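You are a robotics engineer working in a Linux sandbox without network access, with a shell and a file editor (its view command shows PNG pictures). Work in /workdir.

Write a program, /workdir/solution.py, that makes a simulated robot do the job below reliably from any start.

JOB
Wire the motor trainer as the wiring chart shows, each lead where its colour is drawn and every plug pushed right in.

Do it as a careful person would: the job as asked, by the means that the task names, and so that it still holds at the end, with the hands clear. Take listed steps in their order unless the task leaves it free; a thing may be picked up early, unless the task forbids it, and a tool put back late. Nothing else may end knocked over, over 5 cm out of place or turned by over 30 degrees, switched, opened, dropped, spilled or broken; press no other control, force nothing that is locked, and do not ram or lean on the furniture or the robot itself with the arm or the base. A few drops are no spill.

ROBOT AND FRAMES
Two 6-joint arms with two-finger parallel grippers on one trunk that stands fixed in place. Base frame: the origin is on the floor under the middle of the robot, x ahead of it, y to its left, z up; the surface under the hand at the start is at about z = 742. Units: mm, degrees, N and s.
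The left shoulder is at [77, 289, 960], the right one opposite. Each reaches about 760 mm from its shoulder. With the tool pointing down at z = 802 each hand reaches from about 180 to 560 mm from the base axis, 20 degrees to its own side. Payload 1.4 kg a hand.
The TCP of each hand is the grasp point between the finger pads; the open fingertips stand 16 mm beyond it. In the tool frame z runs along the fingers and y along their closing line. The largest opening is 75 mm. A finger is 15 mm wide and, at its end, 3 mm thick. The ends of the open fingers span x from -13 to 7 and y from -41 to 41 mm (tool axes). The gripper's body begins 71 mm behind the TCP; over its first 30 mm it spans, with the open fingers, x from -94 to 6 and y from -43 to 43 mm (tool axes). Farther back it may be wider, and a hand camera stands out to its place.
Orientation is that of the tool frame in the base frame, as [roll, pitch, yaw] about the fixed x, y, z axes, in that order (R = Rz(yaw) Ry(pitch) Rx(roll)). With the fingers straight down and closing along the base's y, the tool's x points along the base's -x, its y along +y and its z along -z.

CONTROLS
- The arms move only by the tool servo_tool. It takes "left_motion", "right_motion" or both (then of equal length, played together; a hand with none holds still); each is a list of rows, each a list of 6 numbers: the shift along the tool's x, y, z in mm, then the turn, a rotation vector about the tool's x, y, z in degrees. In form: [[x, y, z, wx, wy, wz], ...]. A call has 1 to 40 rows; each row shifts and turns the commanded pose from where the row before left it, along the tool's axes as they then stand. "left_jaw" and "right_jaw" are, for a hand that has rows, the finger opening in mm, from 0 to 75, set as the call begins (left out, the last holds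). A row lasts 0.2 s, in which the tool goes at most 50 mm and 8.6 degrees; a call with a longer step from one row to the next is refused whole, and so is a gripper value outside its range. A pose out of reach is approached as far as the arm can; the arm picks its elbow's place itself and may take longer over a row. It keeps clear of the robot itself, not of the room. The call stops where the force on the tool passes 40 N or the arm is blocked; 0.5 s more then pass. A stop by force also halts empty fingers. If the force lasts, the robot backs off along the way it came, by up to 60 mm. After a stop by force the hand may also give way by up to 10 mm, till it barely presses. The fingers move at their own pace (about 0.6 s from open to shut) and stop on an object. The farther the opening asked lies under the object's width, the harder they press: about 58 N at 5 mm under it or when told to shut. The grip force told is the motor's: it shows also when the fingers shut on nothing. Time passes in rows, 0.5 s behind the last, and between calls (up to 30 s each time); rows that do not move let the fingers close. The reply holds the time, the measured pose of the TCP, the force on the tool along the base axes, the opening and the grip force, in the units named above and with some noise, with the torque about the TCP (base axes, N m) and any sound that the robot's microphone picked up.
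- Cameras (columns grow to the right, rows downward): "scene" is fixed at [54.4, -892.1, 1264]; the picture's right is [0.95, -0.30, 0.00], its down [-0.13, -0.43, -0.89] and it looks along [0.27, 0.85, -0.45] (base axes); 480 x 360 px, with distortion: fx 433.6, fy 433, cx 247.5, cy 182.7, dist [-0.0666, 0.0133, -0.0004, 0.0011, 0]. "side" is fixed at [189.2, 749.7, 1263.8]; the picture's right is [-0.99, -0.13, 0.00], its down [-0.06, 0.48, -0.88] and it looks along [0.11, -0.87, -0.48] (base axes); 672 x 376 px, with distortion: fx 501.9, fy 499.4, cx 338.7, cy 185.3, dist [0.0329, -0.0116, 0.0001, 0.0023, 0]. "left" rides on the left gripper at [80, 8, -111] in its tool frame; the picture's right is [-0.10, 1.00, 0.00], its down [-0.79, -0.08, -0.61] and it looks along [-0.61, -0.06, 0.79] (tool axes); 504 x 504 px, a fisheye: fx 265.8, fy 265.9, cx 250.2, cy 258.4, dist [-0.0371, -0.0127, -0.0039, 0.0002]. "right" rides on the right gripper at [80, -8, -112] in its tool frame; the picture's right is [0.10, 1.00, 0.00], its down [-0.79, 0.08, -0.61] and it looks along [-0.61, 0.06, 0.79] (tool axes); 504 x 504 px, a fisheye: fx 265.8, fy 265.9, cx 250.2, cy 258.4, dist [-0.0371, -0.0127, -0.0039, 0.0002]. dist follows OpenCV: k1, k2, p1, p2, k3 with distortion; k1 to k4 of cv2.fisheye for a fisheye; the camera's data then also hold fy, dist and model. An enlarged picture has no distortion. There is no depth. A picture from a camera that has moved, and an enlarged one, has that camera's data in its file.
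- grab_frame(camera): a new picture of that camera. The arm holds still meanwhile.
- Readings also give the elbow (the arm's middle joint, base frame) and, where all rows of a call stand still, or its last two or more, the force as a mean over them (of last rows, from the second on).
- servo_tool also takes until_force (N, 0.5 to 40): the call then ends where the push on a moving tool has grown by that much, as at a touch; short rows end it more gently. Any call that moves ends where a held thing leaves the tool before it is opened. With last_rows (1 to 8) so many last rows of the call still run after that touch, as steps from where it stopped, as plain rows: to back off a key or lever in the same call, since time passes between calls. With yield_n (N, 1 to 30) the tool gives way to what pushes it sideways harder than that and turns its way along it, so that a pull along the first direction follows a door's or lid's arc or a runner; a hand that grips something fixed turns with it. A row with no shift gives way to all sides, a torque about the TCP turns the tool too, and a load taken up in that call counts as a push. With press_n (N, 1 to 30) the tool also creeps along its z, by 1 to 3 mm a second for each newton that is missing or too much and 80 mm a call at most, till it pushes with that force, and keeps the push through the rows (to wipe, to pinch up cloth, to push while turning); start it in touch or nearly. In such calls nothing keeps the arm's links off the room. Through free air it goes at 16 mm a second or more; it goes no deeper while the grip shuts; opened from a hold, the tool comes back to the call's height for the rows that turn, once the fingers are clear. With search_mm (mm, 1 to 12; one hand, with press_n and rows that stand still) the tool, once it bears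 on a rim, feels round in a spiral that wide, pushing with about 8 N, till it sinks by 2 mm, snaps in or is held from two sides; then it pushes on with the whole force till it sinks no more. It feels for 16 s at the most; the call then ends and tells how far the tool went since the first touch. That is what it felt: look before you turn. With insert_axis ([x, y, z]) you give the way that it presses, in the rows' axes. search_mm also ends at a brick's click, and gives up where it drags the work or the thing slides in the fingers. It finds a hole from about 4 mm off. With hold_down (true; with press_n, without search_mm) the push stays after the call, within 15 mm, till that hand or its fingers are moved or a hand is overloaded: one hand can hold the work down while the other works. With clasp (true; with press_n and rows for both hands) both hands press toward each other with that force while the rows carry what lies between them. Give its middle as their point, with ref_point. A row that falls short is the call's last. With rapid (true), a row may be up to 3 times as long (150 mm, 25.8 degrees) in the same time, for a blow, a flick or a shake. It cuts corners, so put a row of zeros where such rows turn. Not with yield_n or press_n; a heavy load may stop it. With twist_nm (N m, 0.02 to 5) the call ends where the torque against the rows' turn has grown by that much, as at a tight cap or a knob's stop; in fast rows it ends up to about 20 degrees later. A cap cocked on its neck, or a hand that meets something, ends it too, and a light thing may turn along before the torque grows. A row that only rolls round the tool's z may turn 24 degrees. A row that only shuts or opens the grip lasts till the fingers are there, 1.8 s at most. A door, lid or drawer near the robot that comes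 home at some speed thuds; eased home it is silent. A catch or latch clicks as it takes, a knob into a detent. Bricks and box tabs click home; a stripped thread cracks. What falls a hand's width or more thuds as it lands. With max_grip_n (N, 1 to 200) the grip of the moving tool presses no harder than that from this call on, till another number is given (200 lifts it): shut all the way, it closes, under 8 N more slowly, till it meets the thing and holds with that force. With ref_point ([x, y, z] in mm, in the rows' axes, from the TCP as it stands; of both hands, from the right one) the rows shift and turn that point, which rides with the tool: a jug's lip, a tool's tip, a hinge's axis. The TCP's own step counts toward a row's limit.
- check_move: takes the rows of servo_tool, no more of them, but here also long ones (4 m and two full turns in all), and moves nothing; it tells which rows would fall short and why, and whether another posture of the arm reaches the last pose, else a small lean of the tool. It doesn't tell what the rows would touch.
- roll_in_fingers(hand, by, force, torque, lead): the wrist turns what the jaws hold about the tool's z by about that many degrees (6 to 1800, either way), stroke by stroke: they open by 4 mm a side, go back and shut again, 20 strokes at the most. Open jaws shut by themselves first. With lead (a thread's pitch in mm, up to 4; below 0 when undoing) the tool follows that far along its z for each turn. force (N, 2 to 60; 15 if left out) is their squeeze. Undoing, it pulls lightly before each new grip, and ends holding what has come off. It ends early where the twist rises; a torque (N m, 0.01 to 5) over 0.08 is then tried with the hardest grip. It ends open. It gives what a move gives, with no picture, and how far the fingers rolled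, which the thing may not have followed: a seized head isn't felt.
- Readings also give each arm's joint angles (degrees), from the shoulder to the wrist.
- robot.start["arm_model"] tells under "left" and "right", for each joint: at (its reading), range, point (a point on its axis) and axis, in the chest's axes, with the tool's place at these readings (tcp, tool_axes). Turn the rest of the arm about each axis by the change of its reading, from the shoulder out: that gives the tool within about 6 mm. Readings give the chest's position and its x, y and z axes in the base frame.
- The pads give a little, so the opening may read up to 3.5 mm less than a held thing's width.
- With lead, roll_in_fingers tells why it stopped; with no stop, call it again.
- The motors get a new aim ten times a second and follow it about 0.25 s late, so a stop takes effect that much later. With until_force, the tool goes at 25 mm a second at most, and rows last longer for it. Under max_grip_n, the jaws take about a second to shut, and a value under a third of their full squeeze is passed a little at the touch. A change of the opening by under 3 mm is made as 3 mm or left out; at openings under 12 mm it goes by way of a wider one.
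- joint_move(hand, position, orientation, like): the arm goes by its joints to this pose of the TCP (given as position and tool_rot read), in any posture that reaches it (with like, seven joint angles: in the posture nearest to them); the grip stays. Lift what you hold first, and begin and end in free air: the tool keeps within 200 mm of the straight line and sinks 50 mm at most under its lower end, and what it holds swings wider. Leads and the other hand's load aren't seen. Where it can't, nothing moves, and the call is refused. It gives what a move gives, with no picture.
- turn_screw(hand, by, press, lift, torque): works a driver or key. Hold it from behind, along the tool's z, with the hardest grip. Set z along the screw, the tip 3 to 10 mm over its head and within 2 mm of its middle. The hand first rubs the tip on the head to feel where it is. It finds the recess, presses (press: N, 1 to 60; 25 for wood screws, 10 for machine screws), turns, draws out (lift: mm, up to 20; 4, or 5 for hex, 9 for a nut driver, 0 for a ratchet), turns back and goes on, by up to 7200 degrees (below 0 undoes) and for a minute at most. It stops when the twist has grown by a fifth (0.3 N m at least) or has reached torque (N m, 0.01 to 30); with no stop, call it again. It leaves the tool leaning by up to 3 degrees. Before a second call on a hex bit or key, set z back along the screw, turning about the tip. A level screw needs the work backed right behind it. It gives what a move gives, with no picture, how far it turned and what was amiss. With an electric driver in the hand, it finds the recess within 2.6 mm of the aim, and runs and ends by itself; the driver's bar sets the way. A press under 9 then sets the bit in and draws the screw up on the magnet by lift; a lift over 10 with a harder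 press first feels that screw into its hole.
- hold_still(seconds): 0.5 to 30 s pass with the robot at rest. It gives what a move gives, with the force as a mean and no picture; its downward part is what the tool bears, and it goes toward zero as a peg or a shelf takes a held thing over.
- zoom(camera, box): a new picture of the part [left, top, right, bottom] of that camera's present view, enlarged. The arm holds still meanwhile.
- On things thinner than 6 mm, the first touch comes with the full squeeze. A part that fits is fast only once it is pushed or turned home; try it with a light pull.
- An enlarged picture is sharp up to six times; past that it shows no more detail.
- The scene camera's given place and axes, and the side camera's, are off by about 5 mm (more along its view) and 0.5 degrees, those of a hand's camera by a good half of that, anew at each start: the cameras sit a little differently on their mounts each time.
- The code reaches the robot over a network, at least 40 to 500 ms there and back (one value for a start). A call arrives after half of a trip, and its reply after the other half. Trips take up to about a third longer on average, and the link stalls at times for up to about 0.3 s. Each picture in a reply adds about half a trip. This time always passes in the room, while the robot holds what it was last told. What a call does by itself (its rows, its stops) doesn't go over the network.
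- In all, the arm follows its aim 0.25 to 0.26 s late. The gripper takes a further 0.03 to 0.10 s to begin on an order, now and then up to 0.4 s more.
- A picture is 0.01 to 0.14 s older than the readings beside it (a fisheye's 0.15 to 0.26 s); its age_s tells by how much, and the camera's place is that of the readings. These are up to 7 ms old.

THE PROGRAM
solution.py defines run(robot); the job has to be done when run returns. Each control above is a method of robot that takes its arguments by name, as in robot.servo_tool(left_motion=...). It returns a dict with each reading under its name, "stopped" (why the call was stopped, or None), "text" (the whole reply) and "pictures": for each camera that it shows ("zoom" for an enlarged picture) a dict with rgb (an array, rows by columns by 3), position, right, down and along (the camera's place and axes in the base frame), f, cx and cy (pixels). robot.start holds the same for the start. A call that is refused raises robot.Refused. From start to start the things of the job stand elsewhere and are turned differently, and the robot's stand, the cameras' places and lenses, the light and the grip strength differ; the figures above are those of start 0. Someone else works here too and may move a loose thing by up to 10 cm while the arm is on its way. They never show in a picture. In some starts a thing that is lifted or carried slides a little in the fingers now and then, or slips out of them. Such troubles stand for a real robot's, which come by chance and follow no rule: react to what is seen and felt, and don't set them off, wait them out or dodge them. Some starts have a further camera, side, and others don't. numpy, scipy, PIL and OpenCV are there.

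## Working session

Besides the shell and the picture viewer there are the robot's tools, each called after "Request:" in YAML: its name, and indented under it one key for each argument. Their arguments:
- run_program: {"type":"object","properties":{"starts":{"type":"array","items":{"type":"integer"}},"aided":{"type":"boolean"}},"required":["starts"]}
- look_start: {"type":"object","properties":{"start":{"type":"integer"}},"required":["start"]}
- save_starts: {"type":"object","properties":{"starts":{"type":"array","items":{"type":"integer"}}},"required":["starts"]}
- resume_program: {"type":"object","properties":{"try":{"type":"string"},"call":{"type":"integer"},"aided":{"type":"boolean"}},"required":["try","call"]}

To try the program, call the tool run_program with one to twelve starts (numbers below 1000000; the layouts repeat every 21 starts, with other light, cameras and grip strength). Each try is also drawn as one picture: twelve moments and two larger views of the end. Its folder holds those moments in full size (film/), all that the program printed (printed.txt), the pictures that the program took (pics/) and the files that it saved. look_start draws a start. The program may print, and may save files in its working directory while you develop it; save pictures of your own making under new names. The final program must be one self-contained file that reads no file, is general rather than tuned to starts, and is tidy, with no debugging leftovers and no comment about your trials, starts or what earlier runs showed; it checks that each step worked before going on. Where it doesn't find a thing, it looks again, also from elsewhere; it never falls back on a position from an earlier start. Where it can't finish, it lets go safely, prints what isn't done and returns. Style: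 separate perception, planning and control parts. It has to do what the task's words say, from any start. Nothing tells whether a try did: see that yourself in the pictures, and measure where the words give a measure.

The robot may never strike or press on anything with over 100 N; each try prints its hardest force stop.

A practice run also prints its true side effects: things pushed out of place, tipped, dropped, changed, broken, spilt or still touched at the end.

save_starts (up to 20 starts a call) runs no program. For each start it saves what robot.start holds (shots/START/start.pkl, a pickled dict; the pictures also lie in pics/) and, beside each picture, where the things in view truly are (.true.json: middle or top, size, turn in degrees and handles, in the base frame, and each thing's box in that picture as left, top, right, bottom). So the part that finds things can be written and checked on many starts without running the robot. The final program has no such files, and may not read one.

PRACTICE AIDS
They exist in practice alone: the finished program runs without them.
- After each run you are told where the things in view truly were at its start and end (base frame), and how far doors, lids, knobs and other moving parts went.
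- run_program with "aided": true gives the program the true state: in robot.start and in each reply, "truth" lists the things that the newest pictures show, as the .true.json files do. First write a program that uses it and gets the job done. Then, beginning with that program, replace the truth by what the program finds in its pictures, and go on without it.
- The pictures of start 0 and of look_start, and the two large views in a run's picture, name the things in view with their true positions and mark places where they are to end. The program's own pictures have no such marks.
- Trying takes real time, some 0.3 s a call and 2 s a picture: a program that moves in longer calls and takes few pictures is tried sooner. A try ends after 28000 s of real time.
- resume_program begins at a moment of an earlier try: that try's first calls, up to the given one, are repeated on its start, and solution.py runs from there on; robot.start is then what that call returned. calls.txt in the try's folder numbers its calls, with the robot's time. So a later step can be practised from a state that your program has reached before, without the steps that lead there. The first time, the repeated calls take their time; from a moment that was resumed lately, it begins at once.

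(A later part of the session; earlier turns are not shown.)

```bash
cd /workdir; wc -l src/*.py; cat src/a_geometry.py
```

```text
  221 src/a_geometry.py
  303 src/b_panel.py
   65 src/c_chart.py
  348 src/d_plugs.py
  139 src/h_room.py
  244 src/i_plans.py
  103 src/m_arm.py
  245 src/n_skills.py
  160 src/y_search.py
  189 src/z_job.py
 2017 total
"""Wires the motor trainer as its chart shows.

Each plug is pinched near its rear end, swung pin-down in a light grip against a wall of the
trainer, lined up over its socket by the hand's camera and pushed in until it snaps home.

Units are mm, degrees and N. Poses are 4 x 4 matrices. The panel frame lies in the middle of
the trainer's top: x to the right, y away from the robot, z up.
"""
import contextlib
import copy
import functools
import itertools
from dataclasses import dataclass

import cv2
import numpy as np
from scipy.optimize import least_squares, linear_sum_assignment
from scipy.spatial.transform import Rotation

# ---------------------------------------------------------------------------------------------
# Dimensions of the things
# ---------------------------------------------------------------------------------------------

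TABLE_Z = 742.0
PANEL_Z = 792.0
PANEL_HALF = np.array([145.0, 99.0])
SOCKET_NAMES = ["+12 V", "0 V", "controller SPEED", "controller DIR", "V+", "OUT 1",
                "GND", "OUT 2", "driver SPEED", "driver DIR", "M 1", "M 2"]
SOCKETS = np.array([[-119, 34, 0], [-79, 34, 0], [-119, -58, 0], [-79, -58, 0],
                    [-23, 46, 0], [23, 46, 0], [-23, 2, 0], [23, 2, 0],
                    [-23, -58, 0], [23, -58, 0], [79, -58, 0], [119, -58, 0]], float)
SOCKET_RADIUS = 9.0
PRINTED_FRAMES = np.array([[-138.82, -59.16, 1.18, 90.82], [-138.82, -59.16, -91.78, -6.19],
                           [-45.82, 47.82, -90.78, 90.82], [60.19, 137.82, -90.78, 90.82]])

PIN_LENGTH = 16.0
PLUG_RADIUS = 6.0

UP = np.array([0.0, 0.0, 1.0])


# ---------------------------------------------------------------------------------------------
# Geometry
# ---------------------------------------------------------------------------------------------

def norm(v):
    return np.linalg.norm(v, axis=-1)


def unit(v):
    v = np.asarray(v, float)
    return v / (norm(v)[..., None] + 1e-12)


def sin(angle):
    return np.sin(np.radians(angle))


def cos(angle):
    return np.cos(np.radians(angle))


def atan2(y, x):
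    return np.degrees(np.arctan2(y, x))


def wrap(angle):
    return (angle + 180) % 360 - 180


def azimuth(v):
    return atan2(v[1], v[0])


def heading(angle):
    return np.array([cos(angle), sin(angle), 0.0])


def rot_x(angle):
    c, s = cos(angle), sin(angle)
    return np.array([[1, 0, 0], [0, c, -s], [0, s, c]])


def rot_y(angle):
    c, s = cos(angle), sin(angle)
    return np.array([[c, 0, s], [0, 1, 0], [-s, 0, c]])


def rot_z(angle):
    c, s = cos(angle), sin(angle)
    return np.array([[c, -s, 0], [s, c, 0], [0, 0, 1]])


def rot(vector):
    return cv2.Rodrigues(np.radians(np.asarray(vector, float)))[0]


def rot_vector(R):
    return Rotation.from_matrix(R).as_rotvec(degrees=True)


def pose(R, p):
    T = np.eye(4)
    T[:3, :3], T[:3, 3] = R, p
    return T


def inverse(T):
    return pose(T[:3, :3].T, -T[:3, :3].T @ T[:3, 3])


def apply(T, points):
    return np.asarray(points, float) @ T[:3, :3].T + T[:3, 3]


def shifted(T, shift):
    return pose(T[:3, :3], T[:3, 3] + shift)


def step_pose(step):
    """The pose that a shift and a rotation vector stand for."""
    return pose(rot(step[3:6]), step[:3])


def pose_step(T):
    return np.r_[T[:3, 3], rot_vector(T[:3, :3])]


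# ---------------------------------------------------------------------------------------------
# The arms' kinematics
# ---------------------------------------------------------------------------------------------

HANDS = {"left": 1, "right": -1}
UPPER_ARM, FOREARM, WRIST_LINK, ELBOW_OFFSET = 264.0, 252.2, 73.8, 13.77
WRIST_TO_TCP = np.array([44.0, 0.0, 166.4])
JOINT_MIN = np.array([-148.0, -88.0, 25.0, -88.0, 2.0, -118.0])
JOINT_MAX = np.array([173.0, 118.0, 175.0, 88.0, 178.0, 118.0])
JOINT_STIFFNESS = np.array([80.0, 80.0, 80.0, 10.0, 10.0, 10.0])  # N m / rad


def shoulder(hand):
    return np.array([60.0, 300.0 * HANDS[hand], 960.0])


def chain(hand, q):
    """The tool's pose, and a point on and the direction of each joint's axis."""
    s = HANDS[hand]
    R1 = rot_z(-s * q[0])
    p2 = shoulder(hand) + 20 * R1[:, 0]
    p3 = p2 + UPPER_ARM * (R1 @ rot_y(q[1]))[:, 2]
    p4 = p3 + FOREARM * (R1 @ rot_y(q[1] + q[2] - ELBOW_OFFSET))[:, 2]
    R4 = R1 @ rot_y(q[1] + q[2] + q[3])
    p5 = p4 + WRIST_LINK * R4[:, 2]
    R5 = R4 @ rot_x(-s * (q[4] - 90))
    R6 = R5 @ rot_z(-s * q[5])
    points = np.array([shoulder(hand), p2, p3, p4, p5, p5])
    axes = np.array([-s * UP, R1[:, 1], R1[:, 1], R1[:, 1], -s * R4[:, 0], -s * R5[:, 2]])
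    return pose(R6, p5 + R6 @ WRIST_TO_TCP), points, axes


def forward(hand, q):
    return chain(hand, q)[0]


def joints_for(hand, T):
    """Joint angles for a pose of the tool; out of reach, those of the stretched arm."""
    s, R = HANDS[hand], T[:3, :3]
    wrist = T[:3, 3] - R @ WRIST_TO_TCP - shoulder(hand)
    swing = azimuth(wrist)
    M = rot_z(-swing) @ R
    pitch = atan2(M[0, 2], M[2, 2]) % 360
    lean = np.degrees(np.arcsin(np.clip(-M[1, 2], -1, 1)))
    roll = azimuth((rot_y(pitch) @ rot_x(lean)).T @ M[:, 0])
    r = norm(wrist[:2]) - 20 - WRIST_LINK * sin(pitch)
    z = wrist[2] - WRIST_LINK * cos(pitch)
    c = (r * r + z * z - UPPER_ARM ** 2 - FOREARM ** 2) / (2 * UPPER_ARM * FOREARM)
    elbow = np.degrees(np.arccos(np.clip(c, -1, 1)))
    lift = atan2(r, z) - atan2(FOREARM * sin(elbow), UPPER_ARM + FOREARM * cos(elbow))
    elbow += ELBOW_OFFSET
    return np.array([-s * swing, lift, elbow, pitch - lift - elbow, 90 - s * lean, -s * roll])


def joint_margin(q):
    return min((q - JOINT_MIN).min(), (JOINT_MAX - q).min())


def in_range(hand, T, margin=0.0):
    """A pose as it is, or what becomes of it where the joints' ranges end."""
    q = joints_for(hand, T)
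    if joint_margin(q) >= margin:
        return T
    q += max(0.0, JOINT_MIN[2] + margin - q[2]) * np.array([0, -0.5, 1, -0.5, 0, 0])
    return forward(hand, np.clip(q, JOINT_MIN + margin, JOINT_MAX - margin))


def eased(hand, T):
    """A pose at the same place, turned as far as the joints' ranges demand."""
    for _ in range(6):
        T = pose(in_range(hand, T, 8)[:3, :3], T[:3, 3])
    return T


def joint_give(hand, q, point, force, moment=(0, 0, 0)):
    """How far the soft joints have to be commanded ahead to exert a force at a point, and a moment."""
    T, points, axes = chain(hand, q)
    torque = np.cross(axes, apply(T, point) - points) @ force / 1000 + axes @ moment
    return np.degrees(torque / JOINT_STIFFNESS)


def hand_pose(place, facing, tilt=0.0, roll=0.0, point=(0, 0, 0)):
    """The pose that brings a point of the tool to a place.

    The hand faces the way that its camera looks, and tilt leans the fingers that way.
    """
    R = rot_z(facing) @ rot_y(180 - tilt) @ rot_x(roll)
    return pose(R, place - R @ np.asarray(point, float))


def read_pose(reply, hand):
    R = Rotation.from_euler("xyz", reply[hand + "_tool_rot"], degrees=True).as_matrix()
    return pose(R, reply[hand + "_position"])
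```

```bash
cd /workdir; cat src/d_plugs.py
```

```text
# ---------------------------------------------------------------------------------------------
# Perception: plugs. A plug's frame lies in the middle of its body, with z toward the pin's tip.
# ---------------------------------------------------------------------------------------------

TIP = np.array([0.0, 0.0, 31.0])
BODY_PROFILE = np.array([(15, 5.6), (14.5, 6.08), (-14, 6.08), (-15, 5.05)])  # z, radius
PIN_PROFILE = np.array([(31, 1.0), (30, 2.0), (15, 2.0)])
RING = np.array([heading(a) for a in np.arange(0, 360, 7.5)])

# Shares of red, green and blue once the grey sockets are balanced to neutral.
PLUG_TINTS = {"red": (0.62, 0.20, 0.18), "black": (0.34, 0.335, 0.325), "yellow": (0.48, 0.40, 0.12),
              "green": (0.23, 0.50, 0.27), "blue": (0.18, 0.29, 0.53), "orange": (0.56, 0.305, 0.135)}
GREY_SOCKETS = [2, 3, 5, 7, 8, 9, 10, 11]


def socket_grey(picture, camera):
    """The colours that a picture shows on the grey sockets."""
    spots = np.array([SOCKETS[s] + 6 * heading(a) for s in GREY_SOCKETS for a in range(0, 360, 45)])
    pixels = picture.project(spots, camera)
    return sample(picture.rgb, pixels)[picture.shows(pixels) & clear_of_fingers(apply(inverse(camera), spots))]


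def likeness(balanced, colour):
    """From 0 to 1, how much each pixel looks like a lead of that colour."""
    balanced = np.nan_to_num(balanced)
    light = balanced.sum(-1)
    off = norm(balanced / (light[..., None] + 0.01) - PLUG_TINTS[colour])
    if colour == "black":
        return np.clip((0.06 - off) / 0.025, 0, 1) * np.clip((1.9 - light) / 0.4, 0, 1)
    alike = np.clip((0.12 - off) / 0.06, 0, 1) * np.clip((light - 0.5) / 0.3, 0, 1)
    for other, tint in PLUG_TINTS.items():
        if other != colour:
            alike *= off < norm(balanced / (light[..., None] + 0.01) - tint) + 0.01
    return alike


def lying_plug(centre, direction, pitch=0.0):
    return pose(rot_z(direction) @ rot_y(90 + pitch), centre)


def pitch_of(plug): return np.degrees(np.arcsin(-plug[2, 2]))  #dev
def plug_along(centre, axis):
    return lying_plug(centre, azimuth(axis), atan2(-axis[2], norm(axis[:2])))


def plug_templates():
    """For each direction of the pin, weights for maps of thick colour, colour and glint."""
    cells = plane_grid(34, 34, 1.0)
    for direction in np.arange(0, 360, 7.5):
        along, across = cells @ heading(direction), np.abs(cells @ heading(direction + 90))

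        def zone(back, front, inner, outer):
            inside = (along >= back) & (along <= front) & (across >= inner) & (across <= outer)
            return np.float32(inside / inside.sum())

        body = zone(-15, 14, 0, 5) - 0.7 * zone(-14, 14, 10, 15) - 0.5 * zone(-32, -23, 0, 9)
        ends = 0.25 * zone(-28, -17, 0, 1.5) - 0.5 * zone(18, 29, 0, 7)
        yield direction, np.dstack([body, ends, 0.3 * zone(18, 28, 0, 1.5)]) / 1.2


PLUG_TEMPLATES = list(plug_templates())


def find_lying_plugs(picture, colour, around, reach, hidden):
    """Plugs that lie on the level of a point, best first, each with a score of up to about 1.

    hidden lists the corners of convex things that are not to be searched.
    """
    grid = plane_grid(reach, reach, 1.0) + around
    pixels = picture.project(grid)
    usable = np.uint8(picture.shows(pixels) & clear_of_fingers(apply(inverse(picture.pose), grid)))
    eye = picture.pose[:3, 3]
    for corners in hidden:
        shadow = eye + (corners - eye) * ((around[2] - eye[2]) / np.minimum(corners[:, 2:] - eye[2], -20))
        cv2.fillConvexPoly(usable, cv2.convexHull(np.int32(shadow[:, :2] - around[:2] + reach)), 0)
    balanced = np.float32(np.nan_to_num(sample(picture.rgb, pixels)) / picture.neutral)
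    alike = np.float32(likeness(cv2.GaussianBlur(balanced, (0, 0), 0.8), colour))
    disc = cv2.getStructuringElement(cv2.MORPH_ELLIPSE, (7, 7))
    thick = cv2.morphologyEx(cv2.blur(alike, (3, 3)), cv2.MORPH_OPEN, disc)
    light = balanced.min(-1)
    glint = np.clip((light - cv2.morphologyEx(light, cv2.MORPH_OPEN, np.ones((9, 9)))) / 0.25, 0, 1)
    maps = np.pad(np.dstack([thick, alike, glint]), ((34, 33), (34, 33), (0, 0)), "edge")
    middles = (cv2.blur(thick, (9, 9)) > 0.6) & (cv2.blur(thick, (31, 31)) < 0.72)
    middles &= cv2.erode(usable, disc, iterations=2) > 0
    found = []
    for left, top, width, height, _ in cv2.connectedComponentsWithStats(np.uint8(middles))[2][1:]:
        patch = maps[top:top + height + 67, left:left + width + 67]
        scores = np.array([cv2.matchTemplate(patch, template, cv2.TM_CCORR) for _, template in PLUG_TEMPLATES])
        scores *= middles[top:top + height, left:left + width]
        places = grid[top:top + height, left:left + width]
        while scores.max() > 0.5:
            turn, row, column = np.unravel_index(scores.argmax(), scores.shape)
            found.append((float(scores.max()), lying_plug(places[row, column], PLUG_TEMPLATES[turn][0])))
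            scores[:, norm(places - places[row, column]) < 22] = 0
    return sorted(found, key=lambda entry: -entry[0])


def outline(picture, plug, profile, spacing):
    """Points along the outline of a turned shape, in the plug's frame, and their normals."""
    points = (profile[:, None, 1:] * RING + profile[:, None, :1] * UP).reshape(-1, 3)
    pixels = picture.project(apply(plug, points))
    hull = cv2.convexHull(np.float32(pixels), returnPoints=False)[:, 0]
    hull = np.r_[hull, hull[0]]
    length = np.r_[0, np.cumsum(norm(np.diff(pixels[hull], axis=0)))]
    at = np.arange(0, length[-1], spacing)
    edge = unit(np.diff(pixels[hull], axis=0))[np.searchsorted(length, at, "right") - 1]
    return (np.stack([np.interp(at, length, points[hull, i]) for i in range(3)], 1),
            edge[:, ::-1] * [1, -1], np.float32(pixels[hull]))


def plug_edges(picture, plug, colour, reach, rear):
    """Looks across a plug's expected outline, from its tip back to z = rear, for the true one."""
    scale = picture.focal[0] / norm(plug[:3, 3] - picture.pose[:3, 3])
    body, body_normals, hull = outline(picture, plug, BODY_PROFILE, 0.5 * scale)
    pin, pin_normals, _ = outline(picture, plug, PIN_PROFILE, 0.4 * scale)
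    keep = body[:, 2] >= min(rear, body[:, 2].max())
    shown = np.array([cv2.pointPolygonTest(hull, tuple(pixel), True) < -0.7 * scale
                      for pixel in picture.project(apply(plug, pin))])
    points, normals = np.r_[body[keep], pin[shown]], np.r_[body_normals[keep], pin_normals[shown]]
    on_body = np.arange(len(points)) < keep.sum()
    pixels, step = picture.project(apply(plug, points)), 0.5
    span, pad = max(2.0, reach * scale), max(6, round(1.4 * scale / step))
    across = step * np.arange(-round(span / step) - pad, round(span / step) + pad + 1)
    smooth = cv2.GaussianBlur(picture.rgb, (0, 0), 1.0) / np.float32(picture.neutral)
    profile = np.nan_to_num(sample(smooth, pixels[:, None] + across[:, None] * normals[:, None]))

    def at(values, offset):
        return values[:, pad + offset:values.shape[1] - pad + offset]

    change = norm(at(profile, 2) - at(profile, -2)) / 0.08
    alike = likeness(profile, colour)
    leaves = np.clip(0.3 + at(alike, -pad) - at(alike, pad), 0, 1)
    strength = np.tanh(change) * np.where(on_body[:, None], leaves, 0.7 - 0.5 * at(alike, -pad))
    rows, last = np.arange(len(points)), change.shape[1] - 2
    near = np.exp(-0.5 * (across[pad:-pad] / span) ** 2)
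    best = np.clip((strength * near * (1 + 0.2 * change)).argmax(1), 1, last)
    for _ in range(3):
        best = np.clip(best + np.argmax([change[rows, best + k] for k in (-1, 0, 1)], 0) - 1, 1, last)
    offset = across[pad + best] + step * peak_offset(change, best)
    return points, normals / scale, pixels + offset[:, None] * normals, strength[rows, best], on_body


@dataclass
class Fit:
    """A plug's fitted pose, the share of its outline that was found, and how unlikely it is."""
    plug: np.ndarray
    body: float
    surprise: float


def fit_plug(pictures, expected, colour, spread, start=None, rear=-16.0, reaches=(2.5, 1.5, 0.8, 0.5, 0.4)):
    """Fits a plug's outline to pictures.

    spread says how far the plug may be from the expected pose: along x, y, z and about x, y.
    """
    x = np.zeros(5) if start is None else pose_step(inverse(expected) @ start)[:5]
    prior = 1 / np.square(spread)
    for reach in reaches:
        edges = [plug_edges(picture, expected @ step_pose(np.r_[x, 0]), colour, reach, rear)
                 for picture in pictures]

        def gaps(x):
            moved = expected @ step_pose(np.r_[x, 0])
            return np.concatenate([((picture.project(apply(moved, points)) - seen) * normals).sum(1)
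                                   for picture, (points, normals, seen, _, _) in zip(pictures, edges)])

        weight, on_body = (np.concatenate([edge[i] for edge in edges]) for i in (3, 4))
        for _ in range(4):
            gap = gaps(x)
            trust = weight / (1 + (gap / (0.25 * reach)) ** 2) / (0.6 * reach) ** 2 / len(pictures)
            J = np.array([gaps(x + d) - gap for d in np.eye(5) * 0.01]).T / 0.01
            x = x - np.linalg.solve(J.T * trust @ J + np.diag(prior), J.T @ (trust * gap) + prior * x)
    found = (np.abs(gaps(x)) < 0.25) & (weight > 0.2)
    plug = expected @ step_pose(np.r_[x, 0])
    show("fit", pictures, plug, edges, found)  #dev
    return Fit(plug, found[on_body].mean(), prior @ x ** 2)


def outline_contrast(picture, alike, plug, rear):
    """How much more a plug's body looks like its colour just inside its outline than outside."""
    scale = picture.focal[0] / norm(plug[:3, 3] - picture.pose[:3, 3])
    points, normals, _ = outline(picture, plug, BODY_PROFILE, scale)
    keep = points[:, 2] >= min(rear, points[:, 2].max())
    pixels, step = picture.project(apply(plug, points[keep])), 1.2 * scale * normals[keep]
    return np.nan_to_num(sample(alike, pixels - step) - sample(alike, pixels + step)).mean()


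def likeness_map(picture, colour):
    alike = likeness(cv2.GaussianBlur(picture.rgb, (0, 0), 1.0) / picture.neutral, colour)
    return cv2.GaussianBlur(np.float32(alike), (0, 0), 3.0)


def presence(picture, plug, colour):
    """How much of a plug's body shows its colour."""
    spots = [[x, y, z] for x, y in 2.5 * RING[::12, :2] for z in range(-10, 11, 4)]
    return likeness(sample(picture.rgb, picture.project(apply(plug, spots))) / picture.neutral, colour).mean()


def with_pin_first(picture, plug, colour):
    """A plug's pose, reversed if the colour of the cable shows where the pin should be."""
    pixels = picture.project(apply(plug, np.outer([20, 23, 26, -20, -23, -26], UP)))
    alike = likeness(sample(picture.rgb, pixels) / picture.neutral, colour)
    return plug_along(plug[:3, 3], -plug[:3, 2]) if alike[:3].sum() > alike[3:].sum() + 1 else plug


def refine_lying_plug(picture, rough, colour):
    """Fits a plug found on a level to a close picture; its cable may hold its rear end up."""
    alike, fits = likeness_map(picture, colour), []
    rough = with_pin_first(picture, rough, colour)
    sight = rough[:3, 3] - picture.pose[:3, 3]
    for pitch in (0, 12, 24, 36):
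        lift = max(15 * sin(pitch) + PLUG_RADIUS * cos(pitch), 30 * sin(pitch) + 2) - PLUG_RADIUS
        centre = rough[:3, 3] + sight * lift / sight[2]
        plugs = [lying_plug(centre, azimuth(rough[:3, 2]) + turn, pitch) @ pose(np.eye(3), [0, y, z])
                 for turn in (-16, -8, 0, 8, 16) for y in (-2, 0, 2) for z in (-3, 0, 3)]
        plug = max(plugs, key=lambda plug: outline_contrast(picture, alike, plug, -16))
        fits.append(fit_plug([picture], plug, colour, [1.5, 3, 3, 8, 4], reaches=(2, 1.2, 0.8, 0.5)))
        fits[-1].surprise += pitch / 10
    note("    pitches", [(round(pitch_of(f.plug)), round(f.body, 2)) for f in fits])  #dev
    return max(fits, key=lambda fit: fit.body - fit.surprise / 50)


def refine_free_plug(picture, rough, colour):
    """Fits a plug of any height and slope, given about where it shows in a close picture."""
    alike, eye = likeness_map(picture, colour), picture.pose[:3, 3]
    sight = rough[:3, 3] - eye
    side = unit(np.cross(sight, rough[:3, 2]))
    flat = np.cross(side, unit(sight))

    def plug_at(lean, across, along, turn, depth):
        axis = (flat * cos(turn) + side * sin(turn)) * cos(lean) + unit(sight) * sin(lean)
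        return plug_along(eye + (sight + across * side + along * flat) * np.exp(depth), axis)

    fits = []
    for lean in (-54, -36, -15, 15, 36, 54):
        x = np.zeros(4)
        for scale, step in itertools.product((1, 0.6, 0.3), np.diag([2, 3, 9, 0.08])):
            x = max((x + k * scale * step for k in range(-3, 4)),
                    key=lambda x: outline_contrast(picture, alike, plug_at(lean, *x), -16))
        plug = with_pin_first(picture, plug_at(lean, *x), colour)
        fits.append(fit_plug([picture], plug, colour, [15, 15, 8, 12, 12], reaches=(2, 1.2, 0.8, 0.5)))
    note("    frees", [(round(f.plug[2, 3]), round(pitch_of(f.plug)), round(f.body, 2)) for f in fits])  #dev
    return max(fits, key=lambda fit: fit.body - fit.surprise / 200)


def join_views(pictures, fits, colour):
    """One fit to pictures from different sides, from a fit to each of them."""
    centres = [fit.plug[:3, 3] for fit in fits]
    rays = [unit(centre - picture.pose[:3, 3]) for centre, picture in zip(centres, pictures)]
    across = [1.01 * np.eye(3) - np.outer(ray, ray) for ray in rays]
    centre = np.linalg.solve(sum(across), sum(a @ centre for a, centre in zip(across, centres)))
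    return max((fit_plug(pictures, plug_along(centre, fit.plug[:3, 2]), colour, [3, 3, 3, 15, 15],
                         reaches=(3, 2, 1.2, 0.8, 0.5)) for fit in fits), key=lambda fit: fit.body)


PINCH = np.array([2.0, 0.0, 12.0])  # where a plug's axis passes between the pads, in the tool frame
PINCH_BEHIND_MIDDLE = 8.0


def held_plug(swing, slide=0.0):
    """A plug's pose in the tool frame: swung from the fingers' line toward the camera."""
    R = rot_y(swing)
    return pose(R, PINCH + (PINCH_BEHIND_MIDDLE + slide) * R[:, 2])


def swing_of(plug):
    return atan2(plug[0, 2], plug[2, 2])


def slide_of(plug):
    """How much farther out of the fingers than usual a held plug sits."""
    return -apply(inverse(plug), PINCH)[2] - PINCH_BEHIND_MIDDLE


def end_support(picture, plugs):
    """For each pose of a held plug, how clearly its tip and the rim of its rear face show."""
    smooth = cv2.GaussianBlur(picture.rgb, (0, 0), 1.2)
    rim = BODY_PROFILE[-1, 0] * UP + BODY_PROFILE[-1, 1] * RING[np.arange(-5, 6)]
    support = []
    for plug in plugs:
        pin, normals, _ = outline(picture, plug, PIN_PROFILE, 2.0)
        at_tip = pin[:, 2] >= min(TIP[2] - 1.05, pin[:, 2].max())
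        pixels, normals = picture.project(apply(plug, pin[at_tip])), normals[at_tip]
        across, along = (norm(sample(smooth, pixels + 1.5 * d) - sample(smooth, pixels - 1.5 * d))
                         for d in (normals, normals[:, ::-1] * [1, -1]))
        pixels = picture.project(apply(plug, rim))
        bevel, face = (sample(smooth, pixels + [0, d]).sum(-1) for d in (-2, 2))
        support.append([np.tanh(np.maximum(across - along, 0) / 14).mean(),
                        np.tanh((bevel - face) / (bevel + 30) / 0.12).mean()])
    return np.nan_to_num(support)


def out_of_fingers(picture, plug):
    """The z from which on a held plug shows beyond the fingertips."""
    eye, corner = apply(inverse(plug), [picture.pose[:3, 3], [7, 0, 16]])
    return np.clip(corner[2] + corner[0] * (corner[2] - eye[2]) / max(eye[0] - corner[0], 20) + 2, 2, 11)


def fit_held_plug(pictures, alike, colour, swing):
    """A fit to a held plug, from a guess at its swing, and the support that its ends give it.

    The body's front is found first; the swing about it is then told by the plug's two ends, as
    print or a cable can spoil either of them.
    """
    picture = pictures[-1]
    plug = max((shifted(held_plug(swing, slide), [0, y, 0]) for slide in np.arange(-17, 11, 1.5) for y in (-1, 0, 1)),
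               key=lambda plug: outline_contrast(picture, alike, plug, out_of_fingers(picture, plug)))
    fit = fit_plug(pictures, plug, colour, [4, 1.5, 3, 3, 10], rear=out_of_fingers(picture, plug))
    front = pose(np.eye(3), [PLUG_RADIUS, 0, BODY_PROFILE[1, 0]])
    for turns in (np.arange(-14, 14, 0.5), np.arange(-3, 3, 0.25)):
        plugs = [fit.plug @ front @ pose(rot_y(turn), np.zeros(3)) @ inverse(front) for turn in turns]
        support = np.max([end_support(picture, plugs) for picture in pictures], 0)
        best = cv2.GaussianBlur(support.sum(1), (1, 5), 1.0)[:, 0].argmax()
        fit = fit_plug(pictures, plugs[best], colour, [3, 1, 3, 2, 0.2], rear=out_of_fingers(picture, plugs[best]),
                       reaches=(0.8, 0.5, 0.4))
    note("    held", swing, swing_of(fit.plug), apply(inverse(fit.plug), PINCH), round(fit.body, 2), support[best].round(2))  #dev
    return fit, support[best]


def find_held_plug(pictures, colour):
    """The pose of a plug in the hand and how sure it is, from 0 to 1, by pictures posed in the tool frame."""
    alike = likeness_map(pictures[-1], colour)
    fits = [fit_held_plug(pictures, alike, colour, swing) for swing in range(-20, 61, 16)]
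    fit, (tip, rim) = max(fits, key=lambda pair: 3 * pair[0].body + pair[1].sum()
                          - (apply(inverse(pair[0].plug), PINCH)[0] / 10) ** 2)
    rim_shows = np.clip((38 - swing_of(fit.plug)) / 10, 0, 1)
    return fit.plug, min(fit.body, (tip + rim) / (1 + 0.5 * rim_shows))


HOME_TOLERANCE = 1.8  # of a plug's measured rise


def standing_plug(socket, rise=0.0):
    """A plug's pose in the panel frame, short of home by rise."""
    return pose(rot_x(180), SOCKETS[socket] + (TIP[2] - PIN_LENGTH + rise) * UP)


def measure_rise(picture, socket, colour):
    """How far a plug stands out of its socket, in a picture posed in the panel frame, or None."""
    alike = likeness_map(picture, colour)
    plug = max((standing_plug(socket, rise) for rise in np.arange(0, 14, 1.0)),
               key=lambda plug: outline_contrast(picture, alike, plug, -16))
    fit = fit_plug([picture], plug, colour, [0.2, 0.2, 3, 1, 1], reaches=(1.5, 0.8, 0.5))
    rise = fit.plug[2, 3] - standing_plug(socket)[2, 3]
    note("    rise", socket, colour, rise, fit.body, presence(picture, fit.plug, colour))  #dev
    return rise if fit.body > 0.4 and presence(picture, fit.plug, colour) > 0.4 else None
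```

```bash
cd /workdir; cat src/h_room.py src/i_plans.py
```

```text
# ---------------------------------------------------------------------------------------------
# Planning: free space and paths
# ---------------------------------------------------------------------------------------------

# Balls that fill the hand, in the tool frame: x, y, z, radius. A finger's y counts from its pad.
FINGER_BALLS = np.array([[5, 1.5, 14, 2], [-3, 1.5, 14, 2], [-11, 3, 4, 3], [2, 5, -5, 5],
                         [-27, 5, -12, 5], [-42, 7, -27, 7], [-2, 10, -40, 10], [-57, 9, -42, 9]])
BODY_BALLS = np.array([[x, y, z, r] for x, z, r in ((-85, -62, 10), (-84, -84, 10), (-4, -84, 10))
                       for y in (-33, 0, 33)]
                      + [[-44, -20, -92, 24], [-44, 20, -92, 24], [-44, 0, -130, 36],
                         [85, 0, -118, 22], [40, 0, -128, 15]], float)


def box_distance(points, low, high):
    beyond = np.maximum(np.asarray(low) - points, points - np.asarray(high))
    return norm(np.maximum(beyond, 0)) + np.minimum(beyond.max(-1), 0)


def blend(hand, start, goal, mm, degrees):
    """Poses along a straight leg, with the wrist's joints turning evenly."""
    q0, q1 = joints_for(hand, start), joints_for(hand, goal)
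    shift = goal[:3, 3] - start[:3, 3]
    turn = max(np.abs(q1 - q0)[3:].max(), norm(rot_vector(start[:3, :3].T @ goal[:3, :3])))
    count = int(max(1, np.ceil(norm(shift) / mm), np.ceil(turn / degrees)))
    while True:
        poses = [pose(forward(hand, q0 + share * (q1 - q0))[:3, :3], start[:3, 3] + share * shift)
                 for share in np.arange(1, count) / count] + [goal]
        if all(norm(rot_vector(a[:3, :3].T @ b[:3, :3])) < 8.4 for a, b in zip([start] + poses, poses)):
            return poses
        count += 1 + count // 4


def path(hand, poses, mm, degrees):
    return [T for a, b in zip(poses, poses[1:]) for T in blend(hand, a, b, mm, degrees)]


class Room:
    """What the hands have to keep clear of."""

    MOUNT = ([-300, -470, 825], [165, 470, 900])
    MOTOR = ([78, -12, 0], [120, 72, 38])
    CHART = ([-214, -190, -100], [214, 165, 4])
    WALL_BEHIND_CHART = 42.0
    EDGE_BEFORE_CHART = 340.0

    def __init__(self, calibration):
        self.calibration = calibration
        self.plugged = {}
        self.chart = None

    def chart_pose(self):
        """As measured, or else about where a chart behind the trainer would stand."""
        if self.chart is not None:
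            return self.chart
        return pose(CHART_TURN, self.calibration.panel[:3, 3] + [165, -20, 135])

    def socket(self, index):
        return apply(self.calibration.panel, SOCKETS[index])

    def distance(self, points, may_touch=0.0):
        """From points to the nearest thing; may_touch is added for the table and the panel."""
        local = apply(inverse(self.calibration.panel), points)
        raised = local + np.multiply.outer(may_touch, UP)
        on_chart = apply(inverse(self.chart_pose()), points)
        distances = [raised[:, 2] + PANEL_Z - TABLE_Z,
                     box_distance(raised, [*-PANEL_HALF, -100], [*PANEL_HALF, 0]),
                     box_distance(local, *self.MOTOR), box_distance(points, *self.MOUNT),
                     box_distance(on_chart, *self.CHART),
                     self.chart_pose()[0, 3] + self.WALL_BEHIND_CHART - points[:, 0]]
        for socket in self.plugged:
            distances.append(box_distance(local - SOCKETS[socket], [0, 0, 0], [0, 0, 40]) - 6)
        return np.min(distances, 0)

    def is_free(self, place):
        """Whether a loose plug's middle can be at a place."""
        return self.distance(place[None])[0] > 1

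    def elbow_room(self, place):
        """How far a place on the table lies from its edge and from what stands round it."""
        local = apply(inverse(self.calibration.panel), place)
        chart = self.chart_pose()[:2, 3]
        return min(box_distance(local[:2], -PANEL_HALF, PANEL_HALF) + 30, place[0] - self.MOUNT[1][0],
                   box_distance(place[:2] - chart, [-35, self.CHART[0][0]], [99, self.CHART[1][0]]),
                   chart[0] + self.WALL_BEHIND_CHART - place[0], place[0] - chart[0] + self.EDGE_BEFORE_CHART + 30)

    def clearance(self, hand, T, jaw):
        """How far the arm stays from everything; the fingertips may reach down to a surface."""
        _, joints, axes = chain(hand, joints_for(hand, T))
        finger = FINGER_BALLS + [0, jaw / 2, 0, 0]
        balls = np.vstack([finger, finger * [1, -1, 1, 1], BODY_BALLS])
        points = np.vstack([apply(T, balls[:, :3]), joints[3], joints[4], joints[2:4].mean(0),
                            joints[4] + 65 * HANDS[hand] * axes[4]])
        radii = np.r_[balls[:, 3], 45, 42, 40, 42]
        may_touch = np.where(np.arange(len(points)) < 2 * len(finger), 12.0, 0.0)
        return (self.distance(points, may_touch) - radii).min()

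    def reaches(self, hand, T, margin=3.0):
        return joint_margin(joints_for(hand, self.calibration.reading_for(hand, T))) > margin

    def slack(self, hand, poses, jaw):
        """The least of clearance and joint margin along a path through poses."""
        return min(min(self.clearance(hand, T, jaw), joint_margin(joints_for(hand, T)) + 8)
                   for T in path(hand, poses, 25, 8))

    def above(self, hand, T, height, jaw):
        """A pose over another at a height, drawn toward open space where it has to be."""
        lifted = shifted(T, UP * max(0.0, height - T[2, 3]))
        open_space = np.array([330.0, 0.6 * lifted[1, 3], lifted[2, 3]])
        options = [eased(hand, shifted(lifted, unit(open_space - lifted[:3, 3]) * d)) for d in range(0, 141, 20)]
        return max(options, key=lambda T: min(self.clearance(hand, T, jaw), 25,
                                              joint_margin(joints_for(hand, T)) + 20))

    def route(self, hand, start, goal, jaw, height):
        """Poses that lead from start to goal, crossing at a height or over it."""
        wanted = min(12.0, self.clearance(hand, start, jaw), self.clearance(hand, goal, jaw)) - 3
        routes = []
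        for level in (height, height + 40, height + 90):
            poses = [self.above(hand, start, level, jaw), self.above(hand, goal, level, jaw), goal]
            middle = hand_pose(np.array([340.0, (start[1, 3] + goal[1, 3]) / 2, level + 20]), 0, 15)
            for way in (poses, [poses[0], middle, *poses[1:]]):
                routes.append((self.slack(hand, [start, *way], jaw), way))
                if routes[-1][0] > min(wanted, 7):
                    return way
        slack, way = max(routes, key=lambda route: route[0])
        note("  tight route", slack, wanted)  #dev
        return way if slack > min(wanted, 0) else None


def parking_pose(hand):
    return hand_pose(np.array([270.0, 420.0 * HANDS[hand], 1000.0]), 0)


def viewpoint(calibration, hand, target, facing, steepness, distance):
    """The pose from which the hand's camera sees a target clear of the fingers."""
    ahead = 12
    point = calibration.mount[hand][:3, 3] + distance * np.array([-sin(ahead), 0, cos(ahead)])
    return hand_pose(target, facing, steepness - ahead, 0, point)


# ---------------------------------------------------------------------------------------------
# Planning: views, grasps, pivots and insertions
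# ---------------------------------------------------------------------------------------------

GRASP_JAW, HOLD_JAW, RELEASE_JAW = 28.0, 12.0, 26.0
LEAD_LENGTH = 310.0
LEAD_REACH = 220.0   # the farthest that a held plug is taken from its lead's other socket
PIVOT_DEPTH = 18.0   # of the pin's tip under the wall's top edge
PIVOT_SLANT = 18.0   # of the plug at the wall, with only its pin touching
PIVOT_LOSS = 6.0     # of the swing, as the pads spring back
SEATING_SWINGS = (5.0, 45.0)
SWING_COSTS = {-72: 4.5, -48: 1, 0: 1, 12: 0, 34: 0, 46: 2, 80: 2.5, 96: 4.5}


@dataclass
class Errand:
    """One plug's way into a socket.

    tether is the place of its lead's other plug once that is seated, trail a place toward which
    its cable trails, and swing the way in which it is best held.
    """
    colour: str
    socket: int
    tether: np.ndarray
    trail: np.ndarray
    swing: float = None


def cheapest(options, is_possible):
    """The first possible plan of (cost, plan) pairs, by rising cost."""
    return next((plan for _, plan in sorted(options, key=lambda o: o[0]) if is_possible(plan)), None)


def outward(hand, place):
    return azimuth(place - shoulder(hand))


def plan_view(room, hand, target, facing=None, steepness=22, distance=280):
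    """A pose that sees a target about as asked, or as near to that as the room allows."""
    facing = outward(hand, target) if facing is None else facing
    options = [(abs(turn) / 30 + abs(lean) / 10 + farther / 50,
                viewpoint(room.calibration, hand, target, facing + turn, steepness + lean, distance + farther))
               for turn in (0, -30, 30, -60, 60, -90, 90) for lean in (0, -10, -20, -30, 10, 20, 30)
               for farther in (0, 40, 80)]
    return cheapest(options, lambda T: room.reaches(hand, T, 6) and room.clearance(hand, T, 75) > 22
                    and T[2, 3] > PANEL_Z + 70)


@dataclass
class Grasp:
    """The tool's pose and opening round a plug, and the swing with which it will be held."""
    pose: np.ndarray
    jaw: float
    swing: float
    cost: float

    @property
    def hover(self):
        return shifted(self.pose, 35 * UP)


@dataclass
class Pick:
    """Which hand takes which plug, how and where to."""
    hand: str
    plug: np.ndarray
    grasp: Grasp
    errand: Errand
    cost: float


def grasps_of(plug, tried):
    """Grasps across a plug's rear half; the shutting fingers square a plug that lies askew."""
    tried = [T for T in tried if norm(T[:3, 3] - plug[:3, 3]) < 35]
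    for turn, tilt, spin in itertools.product(np.arange(0, 360, 7.5), range(42, -25, -6), range(-21, 22, 7)):
        R = rot_z(azimuth(plug[:3, 2]) + turn) @ rot_x(spin) @ rot_y(180 - tilt)
        axis = plug[:3, 2] @ R
        askew = abs(axis[1])
        if askew < 0.8:
            place = apply(plug, [0, 0, 1 - PINCH_BEHIND_MIDDLE + 10 * askew]) + UP * 9 * abs(sin(spin))
            cost = (askew * 5) ** 2 + (spin / 9) ** 2 + abs(tilt - 30) / 100 + max(0, -tilt) / 8
            cost += sum(max(0, 4 - 8 * np.linalg.norm(R - T[:3, :3])) for T in tried)
            for narrower in (0, 7):
                yield Grasp(pose(R, place - R @ PINCH), GRASP_JAW - narrower + 22 * askew,
                            atan2(axis[0], axis[2]), cost + narrower / 3)


def can_grasp(room, hand, grasp):
    return all(room.clearance(hand, T, grasp.jaw) > 4 and room.reaches(hand, T) for T in (grasp.pose, grasp.hover))


def plan_grasp(room, hand, plug, errand, tried):
    """A grasp in which the plug can be seated, or from which it can be swung pin-down."""

    @functools.cache
    def leads_on(swing):
        return bool(plan_facing(room, hand, errand, held_plug(swing)) is not None
                    or plan_pivot(room, hand, plug, held_plug(swing), errand))

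    grasps = [grasp for grasp in grasps_of(plug, tried) if min(SWING_COSTS) < grasp.swing < max(SWING_COSTS)]
    for grasp in grasps:
        grasp.cost += np.interp(grasp.swing, list(SWING_COSTS), list(SWING_COSTS.values()))
    return cheapest([(grasp.cost, grasp) for grasp in grasps],
                    lambda grasp: can_grasp(room, hand, grasp) and leads_on(4 * round(grasp.swing / 4)))


def crowding(room, T, camera, target):
    """A cost for standing plugs and their cables being near the hand or in its line of sight."""
    if not room.plugged:
        return 0.0
    local = inverse(room.calibration.panel) @ T
    posts = np.array([SOCKETS[s] + z * UP for s in room.plugged for z in (10, 30, 50, 70)])
    eye, target = apply(local, camera[:3, 3]), apply(inverse(room.calibration.panel), target)
    sight = target + np.linspace(0, 0.8, 16)[:, None] * (eye - target)
    balls = np.vstack([FINGER_BALLS, BODY_BALLS])
    near = (norm(apply(local, balls[:, :3])[:, None] - posts) - balls[:, 3:]).min()
    return max(0.0, 22 - norm(sight[:, None] - posts).min()) / 4 + max(0.0, 32 - near) / 8


def seating_pose(room, socket, facing, plug):
    """The tool's pose that holds a plug upright and home in a socket."""
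    home = apply(room.calibration.panel, standing_plug(socket)[:3, 3])
    return pose(rot_z(facing) @ rot_y(180), home) @ inverse(plug)


def can_seat(room, hand, socket, facing, plug):
    T = seating_pose(room, socket, facing, plug)
    return all(room.clearance(hand, U, RELEASE_JAW) > 5 and room.reaches(hand, U)
               for U in (T, shifted(T, 45 * UP)))


def seating_options(room, hand, errand, plug):
    """(cost, facing) pairs. The wrist should bear the push, and the cable not hide the plug."""
    place = room.socket(errand.socket)
    for facing in outward(hand, place) + np.arange(-100, 101, 10):
        T = seating_pose(room, errand.socket, facing, plug)
        q = joints_for(hand, T)
        give = joint_give(hand, q, apply(plug, TIP), -25 * UP)
        aside = abs(wrap(facing - azimuth(place - errand.trail)))
        yield (norm(give[3:]) / 6 + max(0, 15 - joint_margin(q)) / 3 + max(0, 15 - joint_margin(q + give)) / 3
               + crowding(room, T, room.calibration.mount[hand], place)
               + max(0, 45 - aside) / 12 + max(0, aside - 80) / 40), facing


def plan_facing(room, hand, errand, plug, tried=()):
    """The best way to face while a held plug is seated, away from the ways already tried."""
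    if not SEATING_SWINGS[0] < swing_of(plug) < SEATING_SWINGS[1]:
        return None
    options = [(cost + sum(max(0, 30 - abs(facing - other)) / 5 for other in tried), facing)
               for cost, facing in seating_options(room, hand, errand, plug)]
    return cheapest(options, lambda facing: can_seat(room, hand, errand.socket, facing, plug))


def plan_swing(room, hand, errand):
    """The swing with which a plug is best held for a socket, with some leeway if possible."""
    options = [(cost + abs(swing - 20) / 8 + (6 - leeway), (facing, swing, leeway))
               for swing in range(12, 41, 4) for cost, facing in seating_options(room, hand, errand, held_plug(swing))
               for leeway in (6, 3, 0)]
    plan = cheapest(options, lambda p: all(can_seat(room, hand, errand.socket, p[0], held_plug(p[1] + off))
                                           for off in (-p[2], p[2] / 2)))
    return None if plan is None else plan[1]


@dataclass
class Pivot:
    """Poses that lead up to a wall, press the pin on it while the hand tilts, and back off."""
    inward: np.ndarray
    near: list
    along: list
    away: np.ndarray


def pivot_at(wall, inward, plug, wanted):
    """The hand faces the wall to raise a plug's swing, and backs against it to lower it."""
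    swing, lever = swing_of(plug), norm(apply(plug, TIP) - PINCH)
    sense = np.sign(wanted - swing)

    def at(slant, tilt, back=0.0):
        pinch = wall - heading(inward) * (lever * sin(slant) + 2 + back) + UP * lever * cos(slant)
        return hand_pose(pinch, inward + 90 - 90 * sense, tilt, 0, PINCH)

    last = wanted + sense * (PIVOT_SLANT + PIVOT_LOSS)
    slant = min(np.clip(abs(swing - 6) - 18, 42, 54), abs(last - swing))
    first = swing + sense * slant
    return Pivot(heading(inward), [shifted(at(slant, first, 18), 25 * UP), at(slant, first, 5)],
                 [at(PIVOT_SLANT, tilt) for tilt in np.linspace(first, last, 4)],
                 shifted(at(PIVOT_SLANT, last, 14), 12 * UP))


def plan_pivot(room, hand, start, plug, errand):
    """The poses for a pivot at the handiest free stretch of the trainer's walls."""
    panel, (half_x, half_y) = room.calibration.panel, PANEL_HALF
    sites = [([side * half_x, y], [-side, 0]) for side in (-1, 1) for y in range(-80, 81, 10)]
    sites += [([x, -half_y], [0, 1]) for x in range(-125, 126, 25)]
    options = []
    for (spot, inward), skew in itertools.product(sites, (0, -12, 12, -24, 24)):
        wall = apply(panel, [*spot, -PIVOT_DEPTH])
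        if errand.tether is None or norm(wall - errand.tether) < LEAD_REACH:
            pivot = pivot_at(wall, azimuth(panel[:3, :2] @ inward) + skew, plug, errand.swing)
            near = min([norm(SOCKETS[s, :2] - spot) for s in room.plugged], default=60)
            turn = wrap(azimuth(pivot.away[:3, 1]) - azimuth(start[:3, 1]))
            way = norm(wall - start[:3, 3]) + norm(wall - room.socket(errand.socket))
            options.append((way / 60 + abs(skew) / 8 + max(0, 60 - near) / 8 + abs(turn) / 45, pivot))
    return cheapest(options, lambda pivot: all(
        room.clearance(hand, T, HOLD_JAW) > 5 and room.reaches(hand, T, 6)
        for T in (pivot.along[0], pivot.along[-1], *pivot.near, pivot.away)))


def laying_pose(R, plug, place):
    """The tool's pose, turned as R, that sets a held plug down on a place."""
    T = pose(R, place - R @ PINCH)
    lowest = min(apply(T @ plug, TIP)[2] - 2, *apply(T, [[7, 0, 16], [-5, 0, 16]])[:, 2])
    return shifted(T, (place[2] + 1 - lowest) * UP)


def plan_shift(room, hand, plug, tether, others, tried):
    """A grasp and a laying pose that take a plug from a tight spot out into the open."""
    grasp = cheapest([(grasp.cost, grasp) for grasp in grasps_of(plug, tried)],
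                     lambda grasp: can_grasp(room, hand, grasp))
    options = []
    for x, y in itertools.product((200, 230, 260, 290), range(-90, 61, 30)) if grasp else ():
        place = apply(room.calibration.panel, [-HANDS[hand] * x, y, TABLE_Z - PANEL_Z])
        if norm(place - plug[:3, 3]) > 40 and (tether is None or norm(place - tether) < LEAD_REACH + 30):
            near = min([norm(other[:3, 3] - place) for other in others], default=70)
            cost = max(0, 70 - near) / 12 + max(0, 130 - room.elbow_room(place)) / 15 + abs(place[0] - 370) / 100
            astray = azimuth(grasp.pose[:3, :3] @ held_plug(grasp.swing)[:3, 2]) - outward(hand, place)
            options += [(cost + abs(turn) / 90 + max(0, abs(wrap(astray + turn)) - 50) / 20,
                         laying_pose(rot_z(turn) @ grasp.pose[:3, :3], held_plug(grasp.swing), place))
                        for turn in range(-120, 121, 30)]
    T = cheapest(options, lambda T: room.clearance(hand, T, GRASP_JAW) > 6 and room.reaches(hand, T, 4))
    return None if T is None else (grasp, T)


def plan_towing(room, hand, T, stuck):
    """Where to take a held plug so that it draws its lead's other plug out into the open."""
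    panel, options = room.calibration.panel, []
    for x, y in itertools.product(range(200, 521, 40), range(-240, 121, 40)):
        place = apply(panel, [-HANDS[hand] * x, y, 40])
        if norm(stuck - place) > LEAD_LENGTH + 30:
            drawn = np.r_[(place + LEAD_LENGTH * unit(stuck - place))[:2], TABLE_Z + PLUG_RADIUS]
            options.append((-min(room.elbow_room(drawn), 90) + norm(place - T[:3, 3]) / 40, pose(T[:3, :3], place)))
    return cheapest(options, lambda T: room.reaches(hand, T, 4) and room.clearance(hand, T, HOLD_JAW) > 12)
```

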